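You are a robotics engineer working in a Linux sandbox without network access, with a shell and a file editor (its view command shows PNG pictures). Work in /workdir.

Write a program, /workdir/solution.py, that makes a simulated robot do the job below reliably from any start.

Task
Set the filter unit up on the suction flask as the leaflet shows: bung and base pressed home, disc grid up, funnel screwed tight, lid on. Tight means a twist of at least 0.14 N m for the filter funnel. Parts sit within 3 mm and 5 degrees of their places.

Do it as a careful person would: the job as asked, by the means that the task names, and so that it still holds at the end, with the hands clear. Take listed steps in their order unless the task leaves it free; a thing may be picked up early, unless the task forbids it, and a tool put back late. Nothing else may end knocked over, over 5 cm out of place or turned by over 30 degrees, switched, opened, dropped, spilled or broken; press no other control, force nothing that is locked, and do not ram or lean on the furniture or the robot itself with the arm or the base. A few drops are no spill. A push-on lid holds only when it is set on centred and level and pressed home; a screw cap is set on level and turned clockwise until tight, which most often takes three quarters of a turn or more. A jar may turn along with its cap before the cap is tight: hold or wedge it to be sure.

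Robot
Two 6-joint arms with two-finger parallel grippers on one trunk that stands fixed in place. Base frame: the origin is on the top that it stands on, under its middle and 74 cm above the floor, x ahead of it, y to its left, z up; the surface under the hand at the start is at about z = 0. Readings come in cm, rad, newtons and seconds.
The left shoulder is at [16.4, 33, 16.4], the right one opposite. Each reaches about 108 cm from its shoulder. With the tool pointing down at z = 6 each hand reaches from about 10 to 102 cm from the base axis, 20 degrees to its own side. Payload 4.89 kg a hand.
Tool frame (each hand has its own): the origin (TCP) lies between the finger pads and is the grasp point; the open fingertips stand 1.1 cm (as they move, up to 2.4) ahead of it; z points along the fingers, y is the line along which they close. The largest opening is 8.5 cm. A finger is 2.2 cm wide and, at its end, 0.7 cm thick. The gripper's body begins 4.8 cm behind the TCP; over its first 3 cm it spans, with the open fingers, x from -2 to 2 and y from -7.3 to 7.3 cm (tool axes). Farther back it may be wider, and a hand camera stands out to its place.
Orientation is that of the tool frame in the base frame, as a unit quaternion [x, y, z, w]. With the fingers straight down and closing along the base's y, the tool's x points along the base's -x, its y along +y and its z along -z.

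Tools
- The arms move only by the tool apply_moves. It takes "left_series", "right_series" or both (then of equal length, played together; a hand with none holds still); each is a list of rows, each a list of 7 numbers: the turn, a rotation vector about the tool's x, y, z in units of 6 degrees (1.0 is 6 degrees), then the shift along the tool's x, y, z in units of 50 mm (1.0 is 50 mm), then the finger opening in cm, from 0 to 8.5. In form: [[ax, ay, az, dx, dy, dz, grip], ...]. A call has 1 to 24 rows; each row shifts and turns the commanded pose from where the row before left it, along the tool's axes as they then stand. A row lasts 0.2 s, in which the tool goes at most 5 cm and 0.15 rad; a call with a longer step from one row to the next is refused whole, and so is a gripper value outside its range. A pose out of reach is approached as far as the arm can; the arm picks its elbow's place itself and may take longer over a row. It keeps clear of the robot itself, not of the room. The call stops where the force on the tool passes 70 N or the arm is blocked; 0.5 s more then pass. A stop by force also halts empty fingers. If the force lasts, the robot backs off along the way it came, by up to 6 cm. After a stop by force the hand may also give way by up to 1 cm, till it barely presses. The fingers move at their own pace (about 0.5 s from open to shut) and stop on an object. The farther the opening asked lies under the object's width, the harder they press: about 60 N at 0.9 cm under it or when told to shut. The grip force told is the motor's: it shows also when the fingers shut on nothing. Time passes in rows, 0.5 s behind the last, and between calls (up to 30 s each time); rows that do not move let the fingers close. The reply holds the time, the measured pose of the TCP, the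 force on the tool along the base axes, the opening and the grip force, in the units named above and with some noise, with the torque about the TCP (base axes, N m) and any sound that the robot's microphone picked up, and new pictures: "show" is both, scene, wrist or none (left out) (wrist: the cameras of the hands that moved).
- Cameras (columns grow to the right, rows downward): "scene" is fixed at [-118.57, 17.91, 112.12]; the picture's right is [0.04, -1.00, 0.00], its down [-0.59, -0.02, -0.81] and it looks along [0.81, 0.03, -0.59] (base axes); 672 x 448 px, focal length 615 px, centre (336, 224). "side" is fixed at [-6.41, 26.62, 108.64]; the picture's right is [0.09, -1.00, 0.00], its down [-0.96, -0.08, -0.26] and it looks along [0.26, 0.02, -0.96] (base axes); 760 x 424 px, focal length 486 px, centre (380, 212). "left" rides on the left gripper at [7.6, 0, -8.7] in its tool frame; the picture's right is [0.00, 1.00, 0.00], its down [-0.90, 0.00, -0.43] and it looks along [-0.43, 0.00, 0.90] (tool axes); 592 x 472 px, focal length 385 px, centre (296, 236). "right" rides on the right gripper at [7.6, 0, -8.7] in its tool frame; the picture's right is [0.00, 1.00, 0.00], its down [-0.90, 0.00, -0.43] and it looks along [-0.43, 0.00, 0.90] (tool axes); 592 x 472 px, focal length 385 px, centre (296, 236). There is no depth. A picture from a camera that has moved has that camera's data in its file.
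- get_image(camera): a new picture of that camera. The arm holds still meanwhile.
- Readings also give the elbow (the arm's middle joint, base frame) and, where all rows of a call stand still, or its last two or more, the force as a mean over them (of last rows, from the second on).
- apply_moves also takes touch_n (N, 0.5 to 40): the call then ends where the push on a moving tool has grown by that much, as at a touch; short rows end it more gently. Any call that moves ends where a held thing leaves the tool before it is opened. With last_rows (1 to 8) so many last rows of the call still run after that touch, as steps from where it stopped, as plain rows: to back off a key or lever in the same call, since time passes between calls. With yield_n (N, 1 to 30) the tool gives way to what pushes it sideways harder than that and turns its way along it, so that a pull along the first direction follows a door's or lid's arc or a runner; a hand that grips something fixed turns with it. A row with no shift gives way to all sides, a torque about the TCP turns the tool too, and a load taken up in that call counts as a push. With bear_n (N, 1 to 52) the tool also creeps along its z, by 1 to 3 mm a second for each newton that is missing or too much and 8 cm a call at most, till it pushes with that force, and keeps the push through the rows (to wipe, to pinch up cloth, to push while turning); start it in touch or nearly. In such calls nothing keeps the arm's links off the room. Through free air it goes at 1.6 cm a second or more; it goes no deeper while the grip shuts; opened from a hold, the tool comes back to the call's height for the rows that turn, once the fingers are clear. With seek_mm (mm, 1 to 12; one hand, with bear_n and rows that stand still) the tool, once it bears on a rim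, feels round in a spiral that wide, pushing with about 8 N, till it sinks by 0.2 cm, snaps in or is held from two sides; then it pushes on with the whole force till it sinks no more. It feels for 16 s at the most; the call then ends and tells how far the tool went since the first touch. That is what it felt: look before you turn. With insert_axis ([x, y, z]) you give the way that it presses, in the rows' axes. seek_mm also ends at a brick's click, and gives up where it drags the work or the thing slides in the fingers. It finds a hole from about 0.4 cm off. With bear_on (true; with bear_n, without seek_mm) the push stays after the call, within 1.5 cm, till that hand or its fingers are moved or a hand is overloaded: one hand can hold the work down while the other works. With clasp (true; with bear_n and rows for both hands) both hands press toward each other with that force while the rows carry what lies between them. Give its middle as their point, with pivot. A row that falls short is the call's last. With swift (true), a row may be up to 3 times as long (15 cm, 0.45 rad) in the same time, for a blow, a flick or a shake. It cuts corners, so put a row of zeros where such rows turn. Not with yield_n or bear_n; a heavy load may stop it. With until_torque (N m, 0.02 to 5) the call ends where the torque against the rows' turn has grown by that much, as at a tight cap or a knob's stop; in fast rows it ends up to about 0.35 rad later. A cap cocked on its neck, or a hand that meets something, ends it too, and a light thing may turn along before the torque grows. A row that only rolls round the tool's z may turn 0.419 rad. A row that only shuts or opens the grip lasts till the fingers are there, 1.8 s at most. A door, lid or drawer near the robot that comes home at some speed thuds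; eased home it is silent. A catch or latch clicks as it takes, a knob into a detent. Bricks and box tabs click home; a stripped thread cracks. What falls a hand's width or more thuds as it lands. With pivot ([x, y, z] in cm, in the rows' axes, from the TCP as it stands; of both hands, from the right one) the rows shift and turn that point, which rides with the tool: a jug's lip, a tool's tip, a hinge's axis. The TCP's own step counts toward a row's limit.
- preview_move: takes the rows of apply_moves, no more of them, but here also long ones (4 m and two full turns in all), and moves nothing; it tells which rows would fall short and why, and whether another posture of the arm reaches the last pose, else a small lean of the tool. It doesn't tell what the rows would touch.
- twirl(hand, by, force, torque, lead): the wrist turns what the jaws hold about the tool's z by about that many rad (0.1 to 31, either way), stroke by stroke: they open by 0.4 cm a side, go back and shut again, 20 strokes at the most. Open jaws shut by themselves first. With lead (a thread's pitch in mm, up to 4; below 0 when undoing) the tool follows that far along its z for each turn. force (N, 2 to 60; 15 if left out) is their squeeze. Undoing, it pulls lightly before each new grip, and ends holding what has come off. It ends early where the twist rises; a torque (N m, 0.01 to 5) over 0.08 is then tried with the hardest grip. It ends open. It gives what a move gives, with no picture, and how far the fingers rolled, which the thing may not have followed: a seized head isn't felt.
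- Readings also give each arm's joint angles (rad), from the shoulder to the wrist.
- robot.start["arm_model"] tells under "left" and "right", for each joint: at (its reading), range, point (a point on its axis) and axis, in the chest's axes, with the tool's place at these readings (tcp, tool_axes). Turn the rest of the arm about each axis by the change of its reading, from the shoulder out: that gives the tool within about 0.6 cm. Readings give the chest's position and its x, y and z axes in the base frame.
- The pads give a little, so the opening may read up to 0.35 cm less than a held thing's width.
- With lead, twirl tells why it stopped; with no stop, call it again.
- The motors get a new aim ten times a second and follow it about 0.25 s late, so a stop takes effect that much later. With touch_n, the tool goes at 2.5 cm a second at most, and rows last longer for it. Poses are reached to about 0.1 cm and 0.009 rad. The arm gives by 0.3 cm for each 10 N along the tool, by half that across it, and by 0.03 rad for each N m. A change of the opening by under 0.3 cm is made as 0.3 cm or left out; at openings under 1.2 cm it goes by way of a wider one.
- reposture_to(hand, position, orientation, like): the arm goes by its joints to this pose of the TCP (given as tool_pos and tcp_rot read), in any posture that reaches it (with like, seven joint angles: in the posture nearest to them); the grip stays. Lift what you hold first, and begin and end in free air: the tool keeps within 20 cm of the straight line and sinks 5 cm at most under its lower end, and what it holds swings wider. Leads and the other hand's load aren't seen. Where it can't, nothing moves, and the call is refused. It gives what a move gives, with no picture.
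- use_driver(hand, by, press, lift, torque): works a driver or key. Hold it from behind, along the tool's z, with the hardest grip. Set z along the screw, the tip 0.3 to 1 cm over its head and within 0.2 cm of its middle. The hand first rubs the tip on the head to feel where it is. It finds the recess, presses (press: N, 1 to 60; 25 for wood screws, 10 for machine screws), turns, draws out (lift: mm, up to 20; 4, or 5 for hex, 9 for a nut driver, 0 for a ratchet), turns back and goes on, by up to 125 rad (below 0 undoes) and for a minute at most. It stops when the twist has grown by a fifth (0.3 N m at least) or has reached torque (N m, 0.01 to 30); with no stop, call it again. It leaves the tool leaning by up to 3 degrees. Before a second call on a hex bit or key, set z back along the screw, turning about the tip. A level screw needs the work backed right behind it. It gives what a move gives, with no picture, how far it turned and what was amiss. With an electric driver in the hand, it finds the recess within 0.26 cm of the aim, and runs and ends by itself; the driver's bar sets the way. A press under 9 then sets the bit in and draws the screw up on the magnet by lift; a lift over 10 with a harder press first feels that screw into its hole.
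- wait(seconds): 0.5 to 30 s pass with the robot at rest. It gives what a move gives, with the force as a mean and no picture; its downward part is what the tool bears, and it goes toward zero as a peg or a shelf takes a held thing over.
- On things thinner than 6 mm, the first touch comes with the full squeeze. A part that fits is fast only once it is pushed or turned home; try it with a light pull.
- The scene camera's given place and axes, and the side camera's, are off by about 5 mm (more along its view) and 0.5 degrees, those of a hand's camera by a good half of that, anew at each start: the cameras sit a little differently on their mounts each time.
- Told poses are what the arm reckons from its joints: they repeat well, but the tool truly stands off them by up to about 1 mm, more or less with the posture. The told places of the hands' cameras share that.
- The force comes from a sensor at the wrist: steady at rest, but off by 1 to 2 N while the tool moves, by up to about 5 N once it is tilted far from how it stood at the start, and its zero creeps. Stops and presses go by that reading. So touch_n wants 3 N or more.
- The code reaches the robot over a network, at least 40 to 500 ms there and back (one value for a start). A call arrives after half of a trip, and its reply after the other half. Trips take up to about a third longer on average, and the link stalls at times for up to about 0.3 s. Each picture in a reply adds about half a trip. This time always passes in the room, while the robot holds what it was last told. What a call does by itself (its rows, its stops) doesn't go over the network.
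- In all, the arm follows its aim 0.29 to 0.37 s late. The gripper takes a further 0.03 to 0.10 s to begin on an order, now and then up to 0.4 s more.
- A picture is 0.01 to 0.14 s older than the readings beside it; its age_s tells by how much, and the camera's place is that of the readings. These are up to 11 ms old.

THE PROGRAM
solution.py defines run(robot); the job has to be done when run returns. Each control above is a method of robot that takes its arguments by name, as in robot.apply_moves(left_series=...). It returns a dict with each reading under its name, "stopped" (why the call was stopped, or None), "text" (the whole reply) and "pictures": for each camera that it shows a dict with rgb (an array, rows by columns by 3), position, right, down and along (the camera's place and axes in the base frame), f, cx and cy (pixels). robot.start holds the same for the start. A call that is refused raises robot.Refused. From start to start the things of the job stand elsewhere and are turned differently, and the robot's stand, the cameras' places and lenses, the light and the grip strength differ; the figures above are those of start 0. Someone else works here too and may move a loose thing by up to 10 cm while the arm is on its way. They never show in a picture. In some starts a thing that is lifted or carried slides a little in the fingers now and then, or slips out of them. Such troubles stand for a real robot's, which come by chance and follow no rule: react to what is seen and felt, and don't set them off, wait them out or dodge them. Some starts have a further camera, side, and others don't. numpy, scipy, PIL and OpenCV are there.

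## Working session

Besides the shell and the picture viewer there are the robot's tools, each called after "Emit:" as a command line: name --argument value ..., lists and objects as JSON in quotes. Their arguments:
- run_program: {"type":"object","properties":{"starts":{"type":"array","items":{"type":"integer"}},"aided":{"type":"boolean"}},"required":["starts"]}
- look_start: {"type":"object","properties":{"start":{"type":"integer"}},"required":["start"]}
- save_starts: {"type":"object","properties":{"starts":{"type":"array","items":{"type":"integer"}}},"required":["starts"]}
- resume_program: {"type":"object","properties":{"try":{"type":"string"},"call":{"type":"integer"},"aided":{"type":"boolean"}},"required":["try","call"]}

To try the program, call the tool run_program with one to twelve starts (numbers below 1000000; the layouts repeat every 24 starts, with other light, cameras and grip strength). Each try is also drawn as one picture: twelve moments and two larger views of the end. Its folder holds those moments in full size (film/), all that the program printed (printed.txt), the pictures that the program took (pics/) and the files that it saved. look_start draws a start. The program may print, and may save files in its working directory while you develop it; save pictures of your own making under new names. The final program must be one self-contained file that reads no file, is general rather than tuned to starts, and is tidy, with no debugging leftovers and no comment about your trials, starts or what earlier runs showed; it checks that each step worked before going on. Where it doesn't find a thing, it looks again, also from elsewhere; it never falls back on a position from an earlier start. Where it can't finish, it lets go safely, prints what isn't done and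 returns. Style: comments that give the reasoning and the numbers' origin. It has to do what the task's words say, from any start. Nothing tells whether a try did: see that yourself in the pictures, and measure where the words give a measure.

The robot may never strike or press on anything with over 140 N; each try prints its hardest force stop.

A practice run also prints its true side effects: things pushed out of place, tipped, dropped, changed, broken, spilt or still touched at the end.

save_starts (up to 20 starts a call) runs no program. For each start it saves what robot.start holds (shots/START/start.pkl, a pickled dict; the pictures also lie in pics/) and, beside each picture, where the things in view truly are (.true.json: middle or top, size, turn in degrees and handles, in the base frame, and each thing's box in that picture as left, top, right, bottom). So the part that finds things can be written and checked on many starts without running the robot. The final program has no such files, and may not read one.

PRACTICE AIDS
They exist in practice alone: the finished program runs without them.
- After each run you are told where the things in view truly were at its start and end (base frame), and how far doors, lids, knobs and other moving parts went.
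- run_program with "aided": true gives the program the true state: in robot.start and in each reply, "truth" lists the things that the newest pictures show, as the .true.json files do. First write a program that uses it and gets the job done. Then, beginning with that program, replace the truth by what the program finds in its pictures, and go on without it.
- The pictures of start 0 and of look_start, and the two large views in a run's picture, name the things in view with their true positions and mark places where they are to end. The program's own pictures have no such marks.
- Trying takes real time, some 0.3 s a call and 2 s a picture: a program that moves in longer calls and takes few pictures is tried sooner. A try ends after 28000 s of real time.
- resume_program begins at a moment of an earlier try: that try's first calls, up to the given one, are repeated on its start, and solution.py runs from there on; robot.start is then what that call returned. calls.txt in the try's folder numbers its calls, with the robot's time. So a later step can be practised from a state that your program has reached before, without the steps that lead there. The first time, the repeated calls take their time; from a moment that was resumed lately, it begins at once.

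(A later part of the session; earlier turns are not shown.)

```bash
cd /workdir; cat src/80_place.py; cat src/90_job.py
```

```text
# ---------------------------------------------------------------------------
# What is known of the workplace, and getting about in it.
# ---------------------------------------------------------------------------

# The merit from which a fit counts as the part. Glass and amber plastic show few of their edges.
CONVINCING = {FLASK: 0.2, BUNG: 0.45, BASE: 0.42, DISC: 0.6, FUNNEL: 0.33, LID: 0.55}


class Workplace:
    def __init__(self, robot):
        self.rig = Rig(robot)
        self.bench = BenchMap()
        self.poses = {}         # of the parts that rest somewhere, as far as they are known
        self.last_seen = {}     # for each part, a point near which to look for it
        self.hunches = {}       # and where something looked a little like it
        self.mapped_without = {}    # for a part that was taken up, how far the map had got by then
        self.stack = [FLASK]    # what has been put together
        self.load = {}          # for a hand that holds something: the part and the hold
        self.top = None         # the cells where there surely is bench
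        self.berth = 2.5        # the room that a travelling arm leaves, where it can
        self.dead_ends = {hand: [] for hand in HANDS}       # postures to which no way was found
        self.bench.clear(self.rig.balls(ARM_BALLS))

    # Moving about

    def shape(self, part):
        """The cylinders of a part where it rests. The flask may turn, so its barb may point any way."""
        barb = apply(self.poses[part], BARB_HEIGHT * Z)
        return (part.cylinders(self.poses[part])
                + [cylinder(barb - 0.5 * Z, barb + 0.5 * Z, BARB_REACH)] * (part is FLASK))

    def obstacles(self, without=None):
        # Fingers that take the flask by its neck also lie against the bung, but keep off the barb.
        found = [c for part in self.poses for c in self.shape(part)
                 if part is not without and (part, without) != (BUNG, FLASK)]
        if without is FLASK:
            found.append(self.shape(FLASK)[-1])
        if FLASK not in self.poses and self.bench.flask_found:
            # It is gone from its place, by 10 cm at most.
            middle = flat(self.last_seen[FLASK])
            top = home_height(self.stack[-1]) + self.stack[-1].height
            found.append(cylinder(middle - 50 * Z, middle + top * Z, 10 + FLASK.radius))
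        return found

    def space(self, hand):
        load = ()
        if hand in self.load:
            part, hold = self.load[hand]
            load = balls_along(part.cylinders(inv(hold.tool)))
        return Space(hand, self.rig.joints(OTHER[hand]), self.obstacles(), self.bench.field,
                     self.rig.bumps[hand], self.rig.opening(hand), load)

    def swing(self, hand):
        """How far the first joint can turn either way. Its housing is low, and has no way round anything."""
        now, space, ends = self.rig.joints(hand), self.space(hand), []
        for way in (-0.05, 0.05):
            postures = now + np.outer(np.arange(100), [way, 0, 0, 0, 0, 0])
            room = space.gaps(postures)[1][:, HOUSING]
            ends.append(postures[np.minimum.accumulate(room) > min(0.0, room[0]) - 0.2][-1, 0])
        return ends

    def reach(self, hand, goal):
        """Goes to a posture, if there is a way."""
        corners = find_route(self.space(hand), self.rig.joints(hand), goal, self.berth)
        for corner in corners[1:]:      # it comes to rest at each, so that none is cut
            self.rig.go(hand, corner)
        return bool(corners)

    def travel(self, hand, goals):
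        """Goes to the first of a few postures to which there is a way, and tells which."""
        for k, goal in enumerate(itertools.islice(goals, 4)):
            if self.reach(hand, goal):
                return k
            self.dead_ends[hand].append(goal)
        raise Setback(f"the {hand} arm has no free way")

    def remoteness(self, hand, joints, near):
        """How far a posture is from another, in cm; much more where a way to one like it was sought in vain."""
        return norm((joints - near) * LEVER) + 300 * sum(norm((joints - goal) * LEVER) < 50
                                                         for goal in self.dead_ends[hand])

    def parking(self, hand, points):
        """A posture that takes up little room, as far from some points as the upper arm is free to go."""
        now = self.rig.joints(hand)
        space = Space(hand, lookout(-1.0, 0.0), self.obstacles(), self.bench.field, self.rig.bumps[hand], WIDE_OPEN)
        above = np.vstack([flat(point) + np.outer([5, 20, 40, 60], Z) for point in points])

        def worth(joints):
            distances = distance_to_cylinders(above, arm_cylinders(hand, joints))
            return np.minimum(distances, 30).mean() - 2 * abs(joints[0] - now[0]) - 2 * abs(joints[1])

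        return max(leeway(space, now, 1.0), key=worth, default=now)

    def park(self, hand, points):
        """Takes an arm out of the way as far as it can. The other one may have to make way for that."""
        if not self.retreat(hand, points) and self.retreat(OTHER[hand], [shoulder_of(hand)]):
            self.retreat(hand, points)

    def retreat(self, hand, points):
        goal = self.parking(hand, points)
        return norm(goal - self.rig.joints(hand)) < 0.05 or self.reach(hand, goal)

    # Looking

    def look(self, hand):
        view = self.rig.look(hand)
        view.held = self.carried(hand, view.tool)
        return view

    def carried(self, hand, tool):
        return [(part.bulk, tool @ inv(hold.tool)) for holder, (part, hold) in self.load.items()
                if holder == hand]

    def in_sight(self, view, point):
        """Whether a view shows a part at that point, with nothing before it."""
        around = point + ring(2.8, 0, 8)
        before = view.held + [(part.bulk, pose) for part, pose in self.poses.items()
                              if norm(flat(part.middle(pose) - point)) > 4]
        return (view.shows(around).all() and not view.hidden(around, before).any()
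                and not screened(around, view.eye, self.bench.heights).any())

    def viewpoints(self, hand, point, distance, near, earlier):
        """Postures that show a point, unlike the earlier views; those closest to near first."""
        attitudes = [frame(point, np.sin(lean) * heading(bearing) - np.cos(lean) * Z, heading(bearing + roll))
                     for bearing in circle(12) for lean in (0.2, 0.55, 0.9) for roll in circle(4)]
        attitudes.append(tool_poses(hand, near)[0] @ CAMERA)
        attitudes[-1][:3, 3] = point
        # The point is to lie above the picture's middle, away from the fingers, or else beside a load.
        sights = [[0, 0.15, -1]] + ([[0.45, 0.2, -1], [-0.45, 0.2, -1]] if hand in self.load else [])
        cameras = np.array([attitude @ shift(distance * unit(np.array(sight)))
                            for attitude in attitudes for sight in sights])
        joints, room = self.space(hand).rate((cameras @ inv(CAMERA))[:, None], self.swing(hand))
        trial = copy.copy(self.rig.latest[hand])
        for k in sorted(np.flatnonzero(room > 0.2), key=lambda k: self.remoteness(hand, joints[k, 0], near)):
            trial.pose, trial.balls = cameras[k], self.rig.balls(**{hand: joints[k, 0]})
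            trial.held = self.carried(hand, cameras[k] @ inv(CAMERA))
            if self.in_sight(trial, point) and all(angle(view.eye - point, trial.eye - point) > 0.7
                                                   for view in earlier):
                yield joints[k, 0]

    def look_at(self, hand, point, distance, near=None, earlier=()):
        near = self.rig.joints(hand) if near is None else near
        self.travel(hand, self.viewpoints(hand, point, distance, near, earlier))
        return self.look(hand)

    def look_closely(self, point, distance):
        """Two views of a point from different sides, or one where there is no more room."""
        for hand in sorted(HANDS, key=lambda hand: norm(self.rig.pose(hand)[:3, 3] - point)):
            views = []
            with contextlib.suppress(Setback):
                for _ in range(2):
                    views.append(self.look_at(hand, point, distance, earlier=views))
            if views:
                return views
        raise Setback("no camera gets a close look")

    def neighbours(self, part):
        """The other parts that are near enough to hide some of it. Glass hides nothing."""
        return [(other.solid, pose) for other, pose in self.poses.items() if other not in (part, FLASK)
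                and norm(flat(other.middle(pose) - part.middle(self.poses[part]))) < 12]

    def note(self, part, pose):
        """Records a part's pose. What has been put together moves as one."""
        self.poses[part], self.last_seen[part] = pose, part.middle(pose)
        for other in self.stack if part in self.stack else ():
            self.poses[other] = shift(flat(part.middle(pose)) + home_height(other) * Z)
            self.last_seen[other] = other.middle(self.poses[other])

    def supposing(self, spot, stack):
        """The workplace as it would be with that stack at that spot."""
        trial = copy.copy(self)
        trial.poses, trial.last_seen, trial.stack = dict(self.poses), dict(self.last_seen), stack
        trial.note(FLASK, shift(spot))
        return trial

    def lose(self, part):
        for lost in self.stack if part in self.stack else [part]:
            self.poses.pop(lost, None)

    def ground(self, point, radius):
        """The cells near a point on which a part could lie: not those under a leaflet."""
        return within(radius, point) & (ndimage.grey_erosion(self.bench.measured(), 3) < 13)

    def spot(self, part, views, centre, radius):
        """Looks for a part in the views, round a point. Tells whether it shows."""
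        standing = home_height(part) if part in self.stack else None
        taken = [other.middle(pose) for other, pose in self.poses.items()
                 if other is not part and other not in self.stack]
        fits = [fit for fit in sightings(part, views, self.ground(centre, radius), self.bench.measured(), standing)
                if all(norm(part.middle(fit.pose) - middle) > 3 for middle in taken)]
        self.hunches[part] = [part.middle(fit.pose) for fit in fits[:2] if fit.merit > 0.55 * CONVINCING[part]]
        fits = [fit for fit in fits if fit.merit > CONVINCING[part]]
        if fits:
            # Other kits on the bench have things that look much the same, but farther off.
            best = max(fits, key=lambda fit: fit.merit - 0.003 * norm(part.middle(fit.pose) - centre))
            self.note(part, best.pose)
            self.bench.flask_found |= part is FLASK
        if FLASK in self.poses:
            for known in self.poses:
                self.bench.forget(self.shape(known), self.mapped_without.get(known, 0))
            self.bench.update()
        return bool(fits)

    def look_round(self):
        """Maps the bench and finds the parts."""
        rig = self.rig
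        for hand in HANDS:
            # Before anything has been seen, the one way that is sure to be free is up, by the elbow.
            now = rig.joints(hand)
            for joints in np.linspace(now, lookout(*now[[0, 1, 5]]), 3)[1:]:
                rig.go(hand, joints)
                self.bench.look_through(rig.look(hand))
        for camera in rig.fixed_cameras:
            self.bench.look_through(rig.look(camera))
        self.bench.update()
        scene = rig.latest["scene"]
        focus = scene.at_height(scene.centre, 8.0)      # this camera is aimed at the job
        self.last_seen = dict.fromkeys(PARTS, focus)
        wanted = 1.0 * within(40, focus) + within(60, focus)
        survey = Survey(rig, self.bench, self.space)
        # Once the flask is found, the arms may move more freely and see the rest.
        for stops in (6, 8):
            survey.cover(wanted, stops, focus)
            self.spot(FLASK, survey.views, focus, 75)
        survey.cover(0 * wanted, 8, focus)      # what is left in doubt round the shoulders
        for part in SEATS:
            self.spot(part, survey.views, focus, 75)
        self.top = self.between_things(focus)

    def between_things(self, focus):
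        """The bench is convex, so it lies under the hull of all that stands on it."""
        standing = (self.bench.measured() > 2) & within(60, focus)
        for point in [np.zeros(3), *map(shoulder_of, HANDS), *self.last_seen.values()]:
            standing |= within(5, point)
        hull = cv2.convexHull(cv2.findNonZero(standing.astype(np.uint8)))
        return cv2.fillConvexPoly(np.zeros(GRID_SIZE[:2], np.uint8), hull, 1)

    def search(self, part):
        """Looks for a part from new places, farther and farther round where it was last seen."""
        centre = self.last_seen[part]
        survey = Survey(self.rig, self.bench, self.space)
        for hand in HANDS:
            self.park(hand, [centre])
            if hand not in self.load:
                self.rig.set_grip(hand, WIDE_OPEN)      # takes the fingers out of the picture's middle
        for radius, times, stops in ((22, 2, 3), (45, 3, 7), (100, 3, 14)):
            survey.cover(times * 1.0 * within(radius, centre), stops, centre)
            # Any one of the parts that have been put together tells where they all are.
            if any(self.spot(sought, survey.views, centre, radius + 5) or self.follow_up(sought)
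                   for sought in (self.stack if part in self.stack else [part])):
                return
        raise Setback(f"the {part.name} is nowhere to be seen")

    def follow_up(self, part):
        """Takes a close look at what seemed a little like the part from afar. Tells whether it is there."""
        for point in self.hunches[part]:
            with contextlib.suppress(Setback):
                if self.spot(part, self.look_closely(point, 30.0), point, 8):
                    return True
        return False

    def confirm(self, part, views, off=0.4):
        """Refines the pose of a resting part. Tells whether it still is about where it was."""
        fit = fit_on_bench(part, self.poses[part], views, off, 0.15 * off, self.neighbours(part))
        if fit.count < 30 and any(view.held for view in views):
            return True     # it is hidden by what the hand carries, so the last sight of it stands
        # In the stack, the other parts cover much of its colour.
        if fit.support > 0.3 if part in self.stack else fit.merit > 0.8 * CONVINCING[part]:
            self.note(part, fit.pose)
            return True
        return False


def home_height(part):
    return SEATS[part].home if part in SEATS else 0.0
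# ---------------------------------------------------------------------------
# The job.
# ---------------------------------------------------------------------------

SQUEEZE = 0.7       # the opening asked lies this far under a part's width: 35 to 50 N
< truncated lines 281-432 >
...              rig.move_by(way.hand, step)
                rig.feel(way.hand, -1.2 * Z, 0.1, TOUCH)
                foot = place.poses[FLASK][:3, 3]
                for part, pose in list(place.poses.items()):
                    if norm(flat(pose[:3, 3] - foot)) < 2:
                        place.note(part, shift(step) @ pose)
                return self.let_go(way.hand)
        raise Setback("the flask is not where it was seen")

    def check_hold(self, hand):
        """Measures how the part sits in the fingers, and takes that for the hold. Gives the view."""
        place, view = self.place, self.rig.look(hand)
        part, hold = place.load[hand]
        # Flat pads leave it free to slide between them and to swing round the line they close along.
        fit = refit(part.solid, view.tool @ inv(hold.tool), view.tool @ shift(hold.contact),
                    [0.1, 0.03, 0.1, 0.01, 0.02, 0.01], [0.5, 0.03, 0.5, 0.01, 0.15, 0.01], [view],
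                    [(other.solid, place.poses[other]) for other in place.stack if other in place.poses])
        if not self.grips(hand, hold) or fit.support < 0.25:
            raise Setback("it does not sit in the fingers")
        hold = copy.copy(hold)
        hold.tool = inv(fit.pose) @ view.tool
        place.load[hand] = part, hold
        view.held = place.carried(hand, view.tool)
        return view

    def held_pose(self, hand):
        return self.rig.pose(hand) @ inv(self.place.load[hand][1].tool)

    # Setting it down

    def deliver(self, hand, part):
        """Sets the held part on its seat if this hold allows, and else where it can be taken anew."""
        for _ in range(3):
            planner = self.planner(part)
            planner.parked[OTHER[hand]] = self.rig.joints(OTHER[hand])
            self.check_hold(hand)
            hold = self.place.load[hand][1]
            ways = planner.seatings(hand, hold) if hold.cost is not None else []
            if not ways:
                return self.lay_down(hand, planner, planner.detours[1])
            first = self.find(hand, SEATS[part].carrier, ways[0].joints)
            if first:
                self.go_to(ways)
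                return self.set_on(hand, part, first)
            self.place.park(OTHER[hand], [self.place.last_seen[FLASK]])
        raise Setback("the flask is not where it was seen")

    def lay_down(self, hand, planner, layings=()):
        """Lays the held part on the bench: in the cheapest of the layings, or else wherever it can."""
        place = self.place
        part, hold = place.load[hand]
        layings = [*layings, *((99.0, rest, rest) for _, rest in planner.layings())]
        # More is left to the touch than was planned if the part has shifted in the fingers.
        options = sorted(((onward + way.cost + 20 * felt, way, rest)
                          for onward, released, rest in layings for felt in (0.2, 0.7)
                          for way in planner.releases(hand, hold, released, felt)[:1]), key=lambda option: option[0])
        rest = options[place.travel(hand, [way.joints for _, way, _ in options])][2]
        if not self.rig.feel(hand, -(HOVER + 1.2) * Z, 0.1, TOUCH):
            place.top[within(10, rest[:3, 3])] = 0
            raise Setback("there is no bench under it")
        place.note(part, rest)
        self.let_go(hand)

    def seat_of(self, part):
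        return flat(self.place.last_seen[FLASK]) + SEATS[part].rim * Z

    def line_up(self, hand, foot):
        """Brings the held part upright, with its foot at that point."""
        goal = frame(foot, Z, self.held_pose(hand)[:3, 0]) @ self.place.load[hand][1].tool
        self.rig.straight(hand, goal, 0.7)

    def lift_to(self, hand, height):
        self.rig.move_by(hand, (height - self.held_pose(hand)[2, 3]) * Z)

    def take_aim(self, hand, part, earlier):
        """Measures the held part and its seat in one picture, where the camera's errors cancel."""
        view = self.check_hold(hand)
        if not all(self.place.confirm(SEATS[part].carrier, views, 0.12) for views in ([view], [*earlier, view])):
            raise Setback("the flask is not where it was seen")
        return view

    def set_on(self, hand, part, view):
        """Lines the part up by eye, and lets it down till it is felt to have gone in."""
        rig, seat = self.rig, SEATS[part]
        self.check_hold(hand)
        for gap in (1.6, 0.9):
            self.line_up(hand, self.seat_of(part) + gap * Z)
            view = self.take_aim(hand, part, [view])
        groping = Groping(unit(self.seat_of(part) - view.eye), seat.slack)
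        lowest = seat.home - 0.4 - 0.07 * seat.push     # the arm gives by up to 0.5 mm a newton
        # Fingertips that reach far down the part land on the rim before it is in very deep.
        tips = apply(self.place.load[hand][1].tool, fingertip(rig.opening(hand)) * Z)[2]
        entered = np.clip(seat.rim - tips + 0.07, seat.entered, seat.rim - 0.11)
        # Sliding round on the rim would rock the light flask, so the part is lifted for each try.
        for attempt in range(1, 25):
            # The joints lag by about 1 mm in the way they last went: the aim is set on the way down.
            for gap in (0.7, 0.5, 0.3):
                self.line_up(hand, self.seat_of(part) + groping.best() + gap * Z)
            touched = rig.feel(hand, (lowest - self.held_pose(hand)[2, 3]) * Z, 0.1, seat.push)
            if self.held_pose(hand)[2, 3] < entered:
                self.check_hold(hand)       # the hand also goes deep if the part slides up in it
            if not touched:
                break
            if self.held_pose(hand)[2, 3] < entered:
                self.place.note(part, self.held_pose(hand))
                return self.let_go(hand)
            groping.missed(flat(self.held_pose(hand)[:3, 3] - self.seat_of(part)))
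            self.lift_to(hand, seat.rim + 0.9)
            if attempt % 4 == 0:
                self.take_aim(hand, part, [])       # the tries may have nudged the flask
        self.failures.append(rig.pose(hand))
        raise Setback("it did not go into its seat")

    # Making it fast

    def over(self, part, holds):
        """The ways from above to a part on the stack: by the first hold that has any, and the better hand."""
        planner = self.planner(part)
        pose = shift(self.place.poses[part][:3, 3])
        for hold in holds:
            ways = max((planner.ways(hand, hold, pose, HOVER, False) for hand in HANDS),
                       key=lambda ways: len(ways) - 3 * ways[0].cost if ways else -99)
            if ways:
                self.place.park(OTHER[ways[0].hand], planner.work)
                return ways
        self.make_room()
        raise Setback("no hand gets at it from above")

    def press_home(self, part):
        place, rig, seat = self.place, self.rig, SEATS[part]
        # The fingertips bear on the bung beside its hole, and on the floor of the base's recess.
        # Close by its own shoulder the hand has to lean.
        face = {BUNG: 2.7, BASE: 7.8}[part]
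        way = self.go_to(self.over(part, [Hold(1.2 - PLAY, face, 0.0, 0.4, lean * DEG)
                                          for lean in (0, -10, 10, -20, 20)]))
        hand = way.hand
        self.expect_seated(part, [place.look(hand)])
        rig.straight(hand, shift(apply(place.poses[part], face * Z) + (1.2 - face) * Z) @ way.tool, 1.0)
        self.engaged[hand] = way.hold
        if not rig.feel(hand, -2.2 * Z, 0.1, TOUCH):
            raise Setback("it is not under the fingers")
        down = (-Z @ rig.pose(hand)[:3, :3]).tolist()
        # It goes home by a mere millimetre, so the snap is the surer sign.
        for force in (PRESS, PRESS + 2):
            rig.rest(hand, 10, bear_n=force, insert_axis=down)
            rig.rest(hand, 6, bear_n=3.0, insert_axis=down)
            if rig.snaps:
                break
        tips = apply(rig.pose(hand), np.outer([-0.7, 0.7], X) + fingertip(rig.opening(hand)) * Z)
        proud = tips[:, 2].min() - face - seat.home
        self.let_go(hand)
        if proud > (0.3 if rig.snaps else 0.15):
            raise Setback(f"it still stands {10 * proud:.0f} mm proud")

    def screw_tight(self, part):
        """Turns the funnel clockwise, stroke by stroke, till it has twice withstood the twist."""
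        place, rig = self.place, self.rig
        ways = sorted(self.over(part, [TWIST]), key=lambda way: way.joints[5])
        # The longest run of neighbouring ways is the arc through which the hand can roll.
        breaks = np.flatnonzero(np.diff([way.joints[5] for way in ways]) > 0.3) + 1
        arc = [ways[k] for k in max(np.split(np.arange(len(ways)), breaks), key=len)]
        hand, sweep = arc[0].hand, arc[-1].joints[5] - arc[0].joints[5]
        if sweep < 0.5:
            raise Setback("no hand has room to turn it")
        way = self.go_to([arc[0] if hand == "right" else arc[-1]])
        self.expect_seated(part, [place.look(hand)])
        place.note(part, shift(flat(apply(place.poses[part], 6 * Z)) + SEATS[part].loose * Z))
        self.grip(way, part)
        rows, withstood, most = int(sweep / (18 * DEG)) + 1, False, self.screwed + 2 * THREAD
        while self.screwed < most:
            # Pushing down wedges the stack against the bench; harder, once that is found to turn along.
            roll, push = rig.joints(hand)[5], 25.0 if self.screwed < THREAD + 2 else PRESS
            stopped = rig.send(hand, [np.eye(4)] * 3 + [turn(sweep / rows * Z)] * rows,
                               bear_n=push, until_torque=TIGHT)
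            stroke = abs(rig.joints(hand)[5] - roll)
            self.screwed += stroke
            rig.rest(hand, 6, bear_n=1.0)
            if "torque" not in stopped if stopped else stroke < sweep / 3:
                raise Setback(stopped or "the hand cannot turn there")
            if stopped and withstood and stroke < 1.2:
                return self.let_go(hand)
            withstood = bool(stopped)
            rig.set_grip(hand, way.hold.width + PLAY)
            rig.send(hand, [turn(-stroke / rows * Z)] * rows + [np.eye(4)])
            rig.set_grip(hand, way.hold.width - SQUEEZE)
        raise Setback("it does not come tight")

    # Checking

    def look_at_seat(self, part):
        return self.place.look_closely(self.seat_of(part), 22.0)

    def inspect(self, part, views):
        """Measures how a part sits on the stack. Tells whether it shows there at all."""
        place, before = self.place, self.place.poses[part]
        # One view alone tells little of the height. The part may have sunk in since it was let go.
        sunk = 0.1 if len(views) == 1 else 0.3
        guesses = [before, shift(flat(part.middle(before)) + SEATS[part].loose * Z)]
        fit = max((refit(part.solid, guess, shift(part.middle(guess)), [0.15, 0.15, sunk / 2, 0.03, 0.03, 0],
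                         [0.6, 0.6, sunk, 0.1, 0.1, 0], views, place.neighbours(part)) for guess in guesses),
                  key=lambda fit: fit.support)
        if merit(part, fit) < 0.8 * CONVINCING[part]:
            place.lose(part)
            return False
        place.note(part, fit.pose)
        return True

    def seated(self, part):
        pose, seat = self.place.poses.get(part), SEATS[part]
        return (pose is not None and angle(pose[:3, 2], Z) < 4 * DEG
                and norm(flat(pose[:3, 3] - self.seat_of(part))) < 1.0
                and seat.home - 1 < pose[2, 3] < seat.entered + 0.1)

    def expect_seated(self, part, views):
        if not (self.inspect(part, views) and self.seated(part)):
            if not self.place.confirm(SEATS[part].carrier, views, 0.4):
                self.place.lose(FLASK)
            raise Setback("it does not sit upright in its seat")

    # The whole

    def mount(self, part):
        place = self.place
        if place.top is None:
            place.look_round()
        for _ in range(10):
            if place.load:
                self.deliver(*place.load, part)
            elif part not in place.poses:
                self.planner(part)
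            elif not self.seated(part):
                if part is not LID:
                    self.make_room()
                self.pick_up(part)
        if not self.seated(part):
            raise Setback("it did not get to its seat")
        if part in (BUNG, BASE):
            self.press_home(part)
        elif part is FUNNEL:
            self.screw_tight(part)
        else:
            self.expect_seated(part, self.look_at_seat(part))
        place.stack.append(part)
        place.note(part, place.poses[part])

    def recover(self):
        """After a setback: gets the hands free of the work, and notes what has left the fingers."""
        place, rig = self.place, self.rig
        for hand in list(self.engaged):
            rig.rest(hand, 3)
            if hand not in place.load:
                self.let_go(hand)
                continue
            (part, hold), pose = place.load[hand], self.held_pose(hand)
            place.last_seen[part] = part.middle(pose)
            offset = pose[:3, 3] - self.seat_of(part)
            at_seat = norm(flat(offset)) < 3 and offset[2] < HOVER - 0.5
            if self.grips(hand, hold):
                if at_seat:
                    self.lift_to(hand, SEATS[part].rim + HOVER)
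            elif at_seat or part.middle(pose)[2] < 8:
                self.let_go(hand)
            else:
                del place.load[hand], self.engaged[hand]

    def persevere(self, part):
        """Tells whether the part could be mounted, in a few goes."""
        self.failures.clear()
        for _ in range(8):
            try:
                self.recover()
                self.mount(part)
                return True
            except self.troubles as trouble:
                print(f"Trouble with the {part.name}: {trouble}.")
                self.place.berth += 2.0 * isinstance(trouble, Blocked)
        return False

    def withdraw(self):
        """Puts down whatever is still held, and takes both hands clear."""
        place = self.place
        with contextlib.suppress(*self.troubles):
            self.recover()
            for hand, (part, _) in list(place.load.items()):
                self.lay_down(hand, Planner(place, part, self.failures))
        for hand in HANDS:
            with contextlib.suppress(*self.troubles):
                if hand in place.load:
                    self.rig.feel(hand, -self.rig.pose(hand)[2, 3] * Z, 0.2, TOUCH)
                    self.let_go(hand)
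                place.park(hand, [place.last_seen.get(FLASK, np.zeros(3))])

    def run(self):
        done = list(itertools.takewhile(self.persevere, SEATS))
        self.withdraw()
        if len(done) < len(SEATS):
            print("Not done:", ", ".join(part.name for part in SEATS if part not in done))
        else:
            print("The filter unit is set up.")


def run(robot):
    Job(robot).run()
```

```bash
cd /workdir; sed -n 1,165p src/90_job.py
```

```text
# ---------------------------------------------------------------------------
# The job.
# ---------------------------------------------------------------------------

SQUEEZE = 0.7       # the opening asked lies this far under a part's width: 35 to 50 N
PRESS = 50.0        # N: push fits take up to 45
TIGHT = 0.22        # N m: the 0.14 asked for, with a margin for the sensor's noise
THREAD = 3 * np.pi  # the funnel's thread takes a turn and a half


class Groping:
    """Where to try next for a seat that is narrower than the eye is sure.

    It is likeliest at the aim, more in doubt along the line of sight than
    across it, and unlikely wherever a try has met the rim.
    """

    OFFSETS = np.dstack([*np.mgrid[-0.6:0.6:49j, -0.6:0.6:49j], np.zeros((49, 49))])

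    def __init__(self, sight, slack):
        self.slack = slack
        self.chance = (1 + (norm(self.OFFSETS) ** 2 - 0.5 * (self.OFFSETS @ sight) ** 2) / 0.2 ** 2) ** -2.5

    def best(self):
        return self.OFFSETS.reshape(-1, 3)[np.argmax(ndimage.gaussian_filter(self.chance, 2))]

    def missed(self, offset):
        self.chance *= 1 - 0.9 * np.exp(-(norm(self.OFFSETS - offset) / self.slack) ** 4)


class Job:
    def __init__(self, robot):
        self.place = Workplace(robot)
        self.rig = self.place.rig
        self.troubles = (Setback, robot.Refused)
        self.failures = []      # tool poses at which something went wrong
        self.out_of_reach = set()
        self.engaged = {}       # for a hand whose fingers are at a part: the hold
        self.screwed = 0.0      # how far the funnel was turned since it was set on

    # Finding a part

    def find(self, hand, part, near):
        """Looks closely at a resting part. Gives the view, or None if it or another has moved."""
        place = self.place
        view = place.look_at(hand, apply(place.poses[part], 0.7 * part.height * Z), 26.0, near)
        others = [other for other, pose in place.poses.items() if other not in (part, *place.stack)
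                  and norm(pose[:3, 3] - view.eye) < 40 and place.in_sight(view, other.middle(pose))]
        moved = [other for other in (part, *others) if not place.confirm(other, [view], 0.4)]
        for other in moved:
            place.lose(other)
        for other in moved:
            if not place.spot(other, [view], place.last_seen[other], 14):
                self.locate(other)
        return None if moved else view

    def locate(self, part):
        """Finds a lost part: on the stack if it was lost over that, and else on the bench."""
        place = self.place
        if (part not in place.stack and place.last_seen[part][2] > 10
                and norm(flat(place.last_seen[part] - place.last_seen[FLASK])) < 12):
            place.note(part, shift(flat(place.last_seen[FLASK]) + SEATS[part].loose * Z))
            if self.inspect(part, self.look_at_seat(part)):
                return
        place.search(part)

    def planner(self, part):
        place = self.place
        if FLASK not in place.poses:
            self.locate(FLASK)
        if part not in place.poses and not place.load:
            self.locate(part)
        return Planner(place, part, self.failures)

    # Taking it

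    def approach(self, part):
        """Brings a hand before the part, open and lined up with it."""
        place = self.place
        for _ in range(4):
            planner = self.planner(part)
            ways = planner.grasps()
            if not ways:
                self.make_room(FULL_SWING)
                if part in self.out_of_reach:
                    place.mapped_without.pop(part, None)
                    place.bench.trim()
                self.out_of_reach.add(part)
                place.lose(part)        # a new search also maps its surroundings afresh
                raise Setback("no hand can take it where it lies")
            hand = ways[0].hand
            place.park(OTHER[hand], planner.work)
            if self.find(hand, part, ways[0].joints):
                way = self.go_to([way for way in ways if way.hand == hand])
                if place.confirm(part, [place.look(hand)], 0.2):
                    return way
        raise Setback("it is not where it was seen")

    def go_to(self, ways):
        """Travels to the beginning of one of the ways, all of one hand, and gives that one."""
        hand = ways[0].hand
        if hand not in self.place.load:
            ways = [way for way in ways if way.hold.width == ways[0].hold.width]
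            self.rig.set_grip(hand, ways[0].hold.width + PLAY)
        return ways[self.place.travel(hand, [way.joints for way in ways])]

    def grip(self, way, part):
        """From the stand-off straight in, and shut."""
        rig, hand, goal = self.rig, way.hand, self.place.poses[part] @ way.tool
        rig.straight(hand, goal @ shift(-STAND_OFF * Z))
        self.engaged[hand] = way.hold
        # The second, short stage makes good what the joints lag in the first.
        blocked = any(rig.feel(hand, apply(goal, -short * Z) - rig.pose(hand)[:3, 3], 0.3, 1.5 * TOUCH)
                      for short in (0.6, 0.0))
        if not blocked:
            rig.set_grip(hand, way.hold.width - SQUEEZE)
        if blocked or not self.grips(hand, way.hold):
            self.failures.append(goal)
            raise Setback("the fingers did not get hold of it")

    def grips(self, hand, hold):
        """The pads give by up to 0.35 cm; empty fingers reach the opening that was asked."""
        return -0.55 < self.rig.opening(hand) - hold.width < 0.3

    def let_go(self, hand):
        self.rig.set_grip(hand, self.engaged.pop(hand).width + PLAY)
        self.place.load.pop(hand, None)
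        clear = self.rig.pose(hand) @ shift(-STAND_OFF * Z)
        try:
            self.rig.straight(hand, clear, 1.0)
        except Slipped:     # the robot also tells so when fingertips come off what they have pressed on
            self.rig.straight(hand, clear, 1.0)

    def pick_up(self, part):
        place, rig = self.place, self.rig
        way = self.approach(part)
        self.grip(way, part)
        pose = place.poses.pop(part)
        place.load[way.hand] = part, way.hold
        place.mapped_without[part] = place.bench.stations
        rig.snaps, self.screwed = 0, 0.0
        rig.move_by(way.hand, lift_of(part, pose) * Z)

    def make_room(self, shoulder_room=0.0):
        """Sets the flask a little aside, if it stands too close by a shoulder to be worked on."""
        place, rig = self.place, self.rig
        planner = self.planner(FLASK)
        if crampedness(place, planner.work[0], shoulder_room - 0.5) < np.inf:
            return
        way, step = removal(planner, shoulder_room)
        place.park(OTHER[way.hand], planner.work)
        if self.find(way.hand, FLASK, way.joints):
            self.go_to([way])
            if place.confirm(FLASK, [place.look(way.hand)], 0.2):
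                self.grip(way, FLASK)
                rig.move_by(way.hand, lift_of(FLASK, place.poses[FLASK]) * Z)
                rig.move_by(way.hand, step)
                rig.feel(way.hand, -1.2 * Z, 0.1, TOUCH)
                foot = place.poses[FLASK][:3, 3]
                for part, pose in list(place.poses.items()):
                    if norm(flat(pose[:3, 3] - foot)) < 2:
                        place.note(part, shift(step) @ pose)
                return self.let_go(way.hand)
        raise Setback("the flask is not where it was seen")
```

```bash
cd /workdir; cat src/40_view.py src/54_find.py
```

```text
# ---------------------------------------------------------------------------
# Pictures, and the map of the bench that is made from them.
# ---------------------------------------------------------------------------

# A hand camera in its tool frame, as the robot's description gives it.
CAMERA = frame([7.6, 0, -8.7], [-0.4316, 0, 0.902], Y)


class View:
    """A picture with its camera, and the robot's own balls, which hide a part of it."""

    def __init__(self, name, rgb, told, focal, centre, balls):
        self.name, self.focal, self.centre, self.balls = name, focal, centre, balls
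        self.rgb, self.shape = rgb, rgb.shape[:2]
        self.told = told
        self.pose = told        # until the error of the camera's mount is known
        self.held = []          # the (solid, pose) of what the hand carries before its camera

    def edges(self):
        return Edges(self)

    def colours(self):
        return colour_masks(self)

    @property
    def eye(self):
        return self.pose[:3, 3]

    @property
    def tool(self):
        """Where the tool was that carries the camera."""
        return self.told @ inv(CAMERA)

    def project(self, points):
        local = (points - self.eye) @ self.pose[:3, :3]
        return self.centre + self.focal * local[..., :2] / np.maximum(local[..., 2:], 1e-3)

    def rays(self, pixels):
        local = (np.asarray(pixels) - self.centre) / self.focal
        return local @ self.pose[:3, :2].T + self.pose[:3, 2]

    def at_height(self, pixels, height):
        rays = self.rays(pixels)
        return self.eye + rays * ((height - self.eye[2]) / rays[..., 2])[..., None]

    def homography(self, height):
        """From x and y on a level plane to pixels."""
        lens = np.diag([self.focal, self.focal, 1.0])
        lens[:2, 2] = self.centre
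        return lens @ self.pose[:3, :3].T @ np.c_[X, Y, height * Z - self.eye]

    def inside(self, pixels, border=3):
        return np.all((pixels >= border) & (pixels <= np.array(self.shape[::-1]) - 1 - border), -1)

    def shows(self, points, border=3):
        """Which points lie in the picture with no part of the robot before them."""
        shown = self.inside(self.project(points), border)
        shown[shown] = ~behind_balls(self.eye, points[shown], self.balls)
        return shown

    def hidden(self, points, things):
        """Which points lie behind any of some (solid, pose) pairs."""
        hidden = np.zeros(len(points), bool)
        for solid, pose in things:
            hidden |= solid.hides(apply(inv(pose), points), apply(inv(pose), self.eye))
        return hidden

    def robot_mask(self):
        mask = np.zeros(self.shape, np.uint8)
        ring = np.array([heading(a) for a in circle(16)])
        for ball in self.balls:
            if (ball[:3] - self.eye) @ self.pose[:3, 2] > ball[3]:
                rim = apply(frame(ball[:3], ball[:3] - self.eye), 1.1 * ball[3] * ring)
                cv2.fillPoly(mask, [np.clip(self.project(rim), -9999, 9999).astype(np.int32)], 1)
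        return cv2.dilate(mask, np.ones((9, 9), np.uint8)) > 0

    def grey(self):
        return self.rgb.astype(np.float32).mean(2)


def behind_balls(eye, points, balls):
    rays, offsets = unit(points - eye), balls[:, :3] - eye
    along = rays @ offsets.T
    chord = balls[:, 3] ** 2 - norm(offsets) ** 2 + along ** 2
    return np.any((chord > 0) & (along > 0) & (along < norm(points - eye)[:, None]), 1)


def sample(image, pixels):
    """The image's values at pixels given as (rows, columns, 2)."""
    return cv2.remap(image, pixels.astype(np.float32), None, cv2.INTER_LINEAR,
                     borderMode=cv2.BORDER_REPLICATE)


def detail(view):
    """The picture's fine pattern, its local energy, and the energy of mere grain."""
    grey = np.log(view.grey() + 12)
    pattern = cv2.GaussianBlur(grey, (0, 0), 0.9) - cv2.GaussianBlur(grey, (0, 0), 2.5)
    energy = cv2.blur(pattern * pattern, (7, 7))
    return pattern, energy, np.percentile(energy, 30)


def stereo(views):
    """Points on edges and print, from pictures taken a few cm apart.

    The others are laid over the first by way of level planes, from the floor
    up; a pixel takes the height at which they agree, if that height is unique.
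    Also gives, for every second pixel, the greatest height that it may have.
    """
    first = views[0]
    own, energy, grain = detail(first)
    top = first.eye[2]
    heights = top - 1 / np.linspace(1 / (top + 85), 1 / (top - 33), 110)
    others = [(view, detail(view)[0] * ~view.robot_mask()) for view in views[1:]]
    cost = np.zeros((len(heights),) + own[::2, ::2].shape, np.float32)
    for k, height in enumerate(heights):
        for view, image in others:
            warp = view.homography(height) @ inv(first.homography(height))
            laid = cv2.warpPerspective(image, warp, first.shape[::-1],
                                       flags=cv2.INTER_LINEAR | cv2.WARP_INVERSE_MAP)
            mismatch = cv2.blur((own - laid) ** 2, (7, 7))
            mismatch /= energy + cv2.blur(laid * laid, (7, 7)) + grain
            cost[k] += mismatch[::2, ::2] / len(others)
    index = np.arange(len(heights))[:, None, None]
    best, least = cost.argmin(0), cost.min(0)
    ceiling = np.where(least < 0.35, heights[np.max(index * (cost < least + 0.1), 0)], 99.0)
    rival = np.where(np.abs(index - best) > 4, cost, 9).min(0)
    rows, columns = np.nonzero((least < 0.15) & (rival > 2 * least + 0.12) & (best > 0)
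                               & (best < len(heights) - 1)
                               & ((energy > 8 * grain) & ~first.robot_mask())[::2, ::2])
    k = best[rows, columns]
    before, at, after = (cost[k + d, rows, columns] for d in (-1, 0, 1))
    fine = k + 0.5 * (before - after) / (before - 2 * at + after + 1e-6)
    points = first.at_height(2.0 * np.c_[columns, rows], np.interp(fine, index.ravel(), heights))
    # Farther off than a metre, the error in depth passes a cell of the map.
    points = points[(points[:, 2] > 1.2) & (norm(points - first.eye) < 100)]
    on_robot = norm(points[:, None] - first.balls[:, :3]) < first.balls[:, 3] + 1.8
    return points[~on_robot.any(1)], ceiling


PLACES = np.dstack([*np.indices(GRID_SIZE[:2]), np.zeros(GRID_SIZE[:2])]) + GRID_LOW
# From just under a shoulder's housing to just over a standing leaflet.
LEVELS = np.arange(9.0, 28.0, 2.0)
VOXELS = (PLACES[:, :, None] + LEVELS[:, None] * Z).astype(np.float32)


def within(radius, point):
    """The map's cells round a point."""
    return norm(PLACES[..., :2] - point[:2]) < radius


class BenchMap:
    """What stands on the bench, as heights.

    Stereo alone misses too much. So the space that the arms sweep counts as
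    occupied until a picture has looked through it, onto something plain or
    onto something that is measured to lie farther on.
    """

    def __init__(self):
        self.points, self.rays, self.origins = np.zeros((0, 3)), np.zeros((0, 3)), np.zeros(0)
        self.stations = 0       # how many have been added; origins tells from which each point is
        self.doubt = np.ones(VOXELS.shape[:3], bool)
        self.void = np.zeros(GRID_SIZE, bool)
        self.tries = np.zeros(VOXELS.shape[:3], int)
        self.flask_found = False
        self.heights = self.field = None

    def clear(self, balls):
        """Nothing else is where the robot starts. The rim is what plans keep between it and the map."""
        for ball in balls[balls[:, 2] - balls[:, 3] < LEVELS[-1] + 2]:
            near = within(ball[3] + 1.9, ball)
            half = np.sqrt((ball[3] + 1.9) ** 2 - norm(PLACES[near] - flat(ball[:3])) ** 2)[:, None]
            self.doubt[near] &= (LEVELS > ball[2] + half) | (LEVELS < ball[2] - half) & (ball[2] > 20)
            self.void[near] |= np.abs(STOREYS - ball[2]) < half

    def look_through(self, view, ceiling=99.0):
        _, energy, grain = detail(view)
        robot = view.robot_mask()[::2, ::2]
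        ceiling = np.where((energy[::2, ::2] > 6 * grain) & ~robot, ceiling, 0.0)
        ceiling = ndimage.grey_dilation(ceiling, 5)     # allows for the error in the camera's pose
        pixels = view.project(VOXELS[self.doubt])
        inside = view.inside(pixels, 6)
        columns, rows = (pixels[inside] / 2).astype(int).T
        where = tuple(np.argwhere(self.doubt)[inside].T)
        self.tries[where] += ~robot[rows, columns] & (view.name in HANDS)
        self.doubt[where] = robot[rows, columns] | (LEVELS[where[2]] < ceiling[rows, columns])

    def add(self, views):
        points, ceiling = stereo(views)
        self.points = np.vstack([self.points, points])
        self.rays = np.vstack([self.rays, unit(points - views[0].eye)])
        self.origins = np.r_[self.origins, np.full(len(points), self.stations)]
        self.stations += 1
        self.look_through(views[0], ceiling)
        for view in views[1:]:
            self.look_through(view)

    def forget(self, cylinders, since):
        """Takes out a thing that is kept track of by itself, and has been there since some station."""
        # Stereo fattens an edge by up to 2 cm, and errs by more along the line of sight.
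        kept = np.all([distance_to_cylinders(self.points + along * self.rays, cylinders) > 2.2
                       for along in (-2, 0, 2, 4)], 0) | (self.origins < since)
        self.points, self.rays, self.origins = self.points[kept], self.rays[kept], self.origins[kept]
        self.doubt[self.doubt] = distance_to_cylinders(VOXELS[self.doubt], cylinders) > 4

    def trim(self):
        """Takes the fringe off what is in doubt: look_through leaves about 2 cm round everything."""
        self.doubt = ndimage.binary_erosion(self.doubt, np.ones((5, 5, 1)), border_value=1)
        self.update()

    def measured(self):
        count = np.zeros(GRID_SIZE)
        np.add.at(count, cells(self.points), 1)
        # A real edge gives a run of points; a mismatch stands alone.
        solid = (count > 0) & (27 * ndimage.uniform_filter(count, 3) > 7.5)
        heights = np.max(solid * STOREYS, 2).astype(float)
        return ndimage.grey_closing(heights, 5)     # blank faces between their edges

    def suspect(self, measured):
        """The doubtful voxels that could rest on others: nothing floats, and little overhangs."""
        suspect = self.doubt.copy()
        if self.flask_found:
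            # The flask is the one slim thing that is tall enough to matter and hard to measure.
            feet = ndimage.grey_opening(suspect[..., 0], 3) | (measured >= LEVELS[0])
            islands = ndimage.label(ndimage.grey_dilation(feet, 3))[0]
            spans = [0] + [max(islands[box].shape) for box in ndimage.find_objects(islands)]
            suspect[..., 0] &= np.array(spans)[islands] > 31
        for k in range(1, len(LEVELS)):
            suspect[..., k] &= ndimage.binary_dilation(suspect[..., k - 1], iterations=2)
        return suspect & (LEVELS > measured[..., None])

    def update(self):
        measured = self.measured()
        self.heights = np.maximum(measured, np.max(self.suspect(measured) * LEVELS, 2))
        self.field = distance_field(under(measured) | under(self.heights) & ~self.void)
# ---------------------------------------------------------------------------
# Finding a part on the bench.
# ---------------------------------------------------------------------------

IN_HOLDER = 0.6     # how high the base's foot is when its stem stands in the holder


def colour_masks(view):
    """Where the picture is blue, orange or white; the grey bench gives the camera's cast."""
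    logs = np.log(view.edges.smooth + 8)
    red, green, blue = np.moveaxis(logs - np.median(logs - logs[..., 1:2], axis=(0, 1)), 2, 0)
    # White is what is lighter than the bench round about, the dark robot left out.
    bench = (~view.robot_mask() & (np.abs(red - blue) < 0.15)).astype(np.float32)
    around = cv2.blur(green * bench, (181, 181)) / (cv2.blur(bench, (181, 181)) + 1e-6)
    masks = {"blue": blue - red > 0.45,
             "orange": (red - blue > 0.28) & (red - green < 0.55) & (red > green),
             "white": (green > around + 0.15) & (np.abs(red - blue) < 0.2)}
    return {name: mask.astype(np.float32) for name, mask in masks.items()}


def ring(radius, height, count):
    return np.array([radius * heading(a) + height * Z for a in circle(count)])


def outline_votes(view, places, solid):
    """How well an upright solid's outline lies on edges, at nine spots within each cell."""
    nudges = np.array([[x, y, 0] for x in (-1, 0, 1) for y in (-1, 0, 1)], np.float32) / 3
    votes, offsets = np.zeros((len(places), len(nudges))), flat(view.eye - places)
    # The outline changes only slowly with the distance, and merely turns with the bearing.
    bands = np.rint(norm(offsets) / 6)
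    for band in np.unique(bands):
        points, tangents = solid.outline(np.array([6 * band, 0, view.eye[2] - places[0, 2]]))
        some, toward = slice(None, None, len(points) // 45 + 1), unit(offsets[bands == band])
        axes = np.stack([toward, np.cross(Z, toward), Z + 0 * toward], 1)
        points = places[bands == band][:, None] + points[some] @ axes
        along = unit(view.project(points + 0.05 * tangents[some] @ axes) - view.project(points))
        for k, nudge in enumerate(nudges):
            votes[bands == band, k] = view.edges.agreement(
                view.project(points + nudge), along[..., ::-1] * [1, -1]).mean(1)
    return votes


def colour_votes(view, places, colour):
    """How much more of a colour there is at each place than round about it."""
    inner, outer = (sample(view.colours[colour], view.project(places[:, None] + ring(radius, 0, 12)))
                    for radius in (1.3, 6.0))
    return (inner.mean(1) - outer.mean(1))[:, None]


def likely_spots(views, region, votes, sought, height, least):
    """The peaks of the votes for something at a height, averaged over the views that show it."""
    total, count = np.zeros((*GRID_SIZE[:2], 9)), np.full(GRID_SIZE[:2], 0.5)
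    for view in views:
        shown = region.copy()
        shown[region] = covered(view, PLACES[region] + height * Z)
        if shown.any():
            total[shown] += votes(view, PLACES[shown] + height * Z, sought)
            count[shown] += 1
    score = total.max(2) / count
    spots = []
    while score.max() > least and len(spots) < 5:
        around = within(5, PLACES.reshape(-1, 3)[np.argmax(score)])
        spots.append(PLACES[around & (score > 0.8 * score.max())].mean(0))
        score[around] = 0
    return spots


def barb_showing(pose, views):
    """How plainly the flask's hose barb, a light bar, stands out from its neck in some direction."""
    out = np.array([heading(a) for a in circle(60)])[:, None]
    points = pose[:3, 3] + BARB_HEIGHT * Z + out * np.linspace(2.7, BARB_REACH - 0.4, 5)[:, None]
    total, count = 0, 1
    for view in views:
        aside = 0.9 * unit(np.cross(out, view.eye - points))
        middle, left, right = (np.log(sample(view.edges.smooth, view.project(points + k * aside)).mean(2) + 8)
                               for k in (0, -1, 1))
        shown = view.shows(points)
        total += np.sum(shown * np.clip((middle - np.maximum(left, right)) / 0.12, 0, 1), 1)
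        count += shown.sum(1)
    return np.max(total / count)


def painted(part, pose, views):
    """The share of the part's body that shows its colour."""
    if part is FLASK:
        return barb_showing(pose, views)
    if part is DISC:
        # Only its grid face is white.
        points = ring(1.3, part.height, 12)
        facing = [view for view in views if angle(view.eye - pose[:3, 3], pose[:3, 2]) < 1.35]
        if not facing:
            return 1 - max(painted_at(apply(pose, points), colour, views)
                           for colour in ("blue", "orange", "white"))
        views = facing
    else:
        points = np.vstack([ring(0.35 * (r0 + r1), (z0 + z1) / 2, 8) for (r0, z0), (r1, z1) in part.walls])
    return painted_at(apply(pose, points), part.colour, views)


def painted_at(points, colour, views):
    values = np.concatenate([sample(view.colours[colour], view.project(points)[None])[0][view.shows(points)]
                             for view in views])
    return values.sum() / max(len(values), 1)


def merit(part, fit):
    """How well a fit suits the part in outline and in colour, from 0 to 1."""
    return fit.support * min(1.0, 1.25 * painted(part, fit.pose, fit.views))


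def lies(pose):
    return abs(pose[2, 2]) < 0.95


def fit_on_bench(part, guess, views, off, turned, others=(), samples=1500, polish=True):
    """Refines a resting pose that may be off by so many cm and turned by so many rad."""
    about = frame(part.middle(guess), Z, pose_heading(guess))
    spread = [off, off, 0.06, 0, 0.015 * lies(guess), turned * lies(guess)]
    fit = Fit(part.solid, guess, about, spread, views, others, samples, polish)
    fit.merit = merit(part, fit)
    return fit


def fit_any_rest(part, spot, views):
    """The best fit near a spot, however the part may lie."""
    groups = [[part.resting(spot, tilt * DEG, yaw) for yaw in circle(12 if tilt % 180 else 1)]
              for tilt in part.rests]
    if part is BASE:
        groups.append([shift(flat(spot) + IN_HOLDER * Z)])
    # Colour centres on the base's head and toward the funnel's collar, not on their middles.
    aheads = {BASE: [2.0], FUNNEL: [-1.2, 0.6]}.get(part, [0.0])
    fits = []
    for guesses in groups:
        rough = [fit_on_bench(part, shift(-ahead * flat(guess[:3, 2])) @ guess, views[:3], 0.7, 0.15,
                              samples=500, polish=False) for guess in guesses for ahead in aheads]
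        fits += [fit_on_bench(part, fit.pose, views, 0.25, 0.06, samples=300)
                 for fit in sorted(rough, key=lambda fit: -fit.merit)[:3] if fit.merit > 0.1 or not fits]
    return max(fits, key=lambda fit: fit.merit)


def pose_heading(pose):
    return unit(flat(pose[:3, 2])) if lies(pose) else X


def best_views(views, point, heights, most):
    """The few views that show the surroundings of a point nearest and most completely."""
    around = point + ring(3.5, 2, 8)
    worth = [np.mean(covered(view, around) & ~screened(around, view.eye, heights)) ** 2
             / norm(view.eye - point) for view in views]
    return [views[k] for k in np.argsort(worth)[::-1][:most] if worth[k] > 0.004]


def screened(points, eye, heights):
    """Which of these points have something tall between them and the eye."""
    slope = (eye - points) / (eye[2] - points[..., 2:])
    return np.any([(heights[cells((points + slope * (z - points[..., 2:]))[..., :2])] > z)
                   & (points[..., 2] < z) & (z < eye[2]) for z in range(12, 26, 2)], 0)


def sightings(part, views, region, heights, standing=None):
    """The poses in a region that the part may have, as fits, the likeliest first.

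    standing is the height of its foot, where it is known to stand upright.
    """
    spots = []
    # Glass and the disc's grey back have no colour to go by, and much else is white.
    if standing is not None or part.colour in (None, "white"):
        spots += likely_spots(views, region, outline_votes, part.solid, standing or 0.0, 0.08)
    if standing is None and part.colour:
        spots += likely_spots(views, region, colour_votes, part.colour, min(part.height, 3.5), 0.2)
    if standing is None and part is BASE:
        spots += likely_spots(views, region, colour_votes, part.colour, IN_HOLDER + 7.5, 0.6)
    found = []
    for k, spot in enumerate(spots):
        near = best_views(views, spot + (standing or 0.0) * Z, heights, 4)
        if near and all(norm(spot - earlier) > 1.5 for earlier in spots[:k]):
            found.append(fit_any_rest(part, spot, near) if standing is None
                         else fit_on_bench(part, shift(spot + standing * Z), near, 0.5, 0))
    return sorted(found, key=lambda fit: -fit.merit)
```

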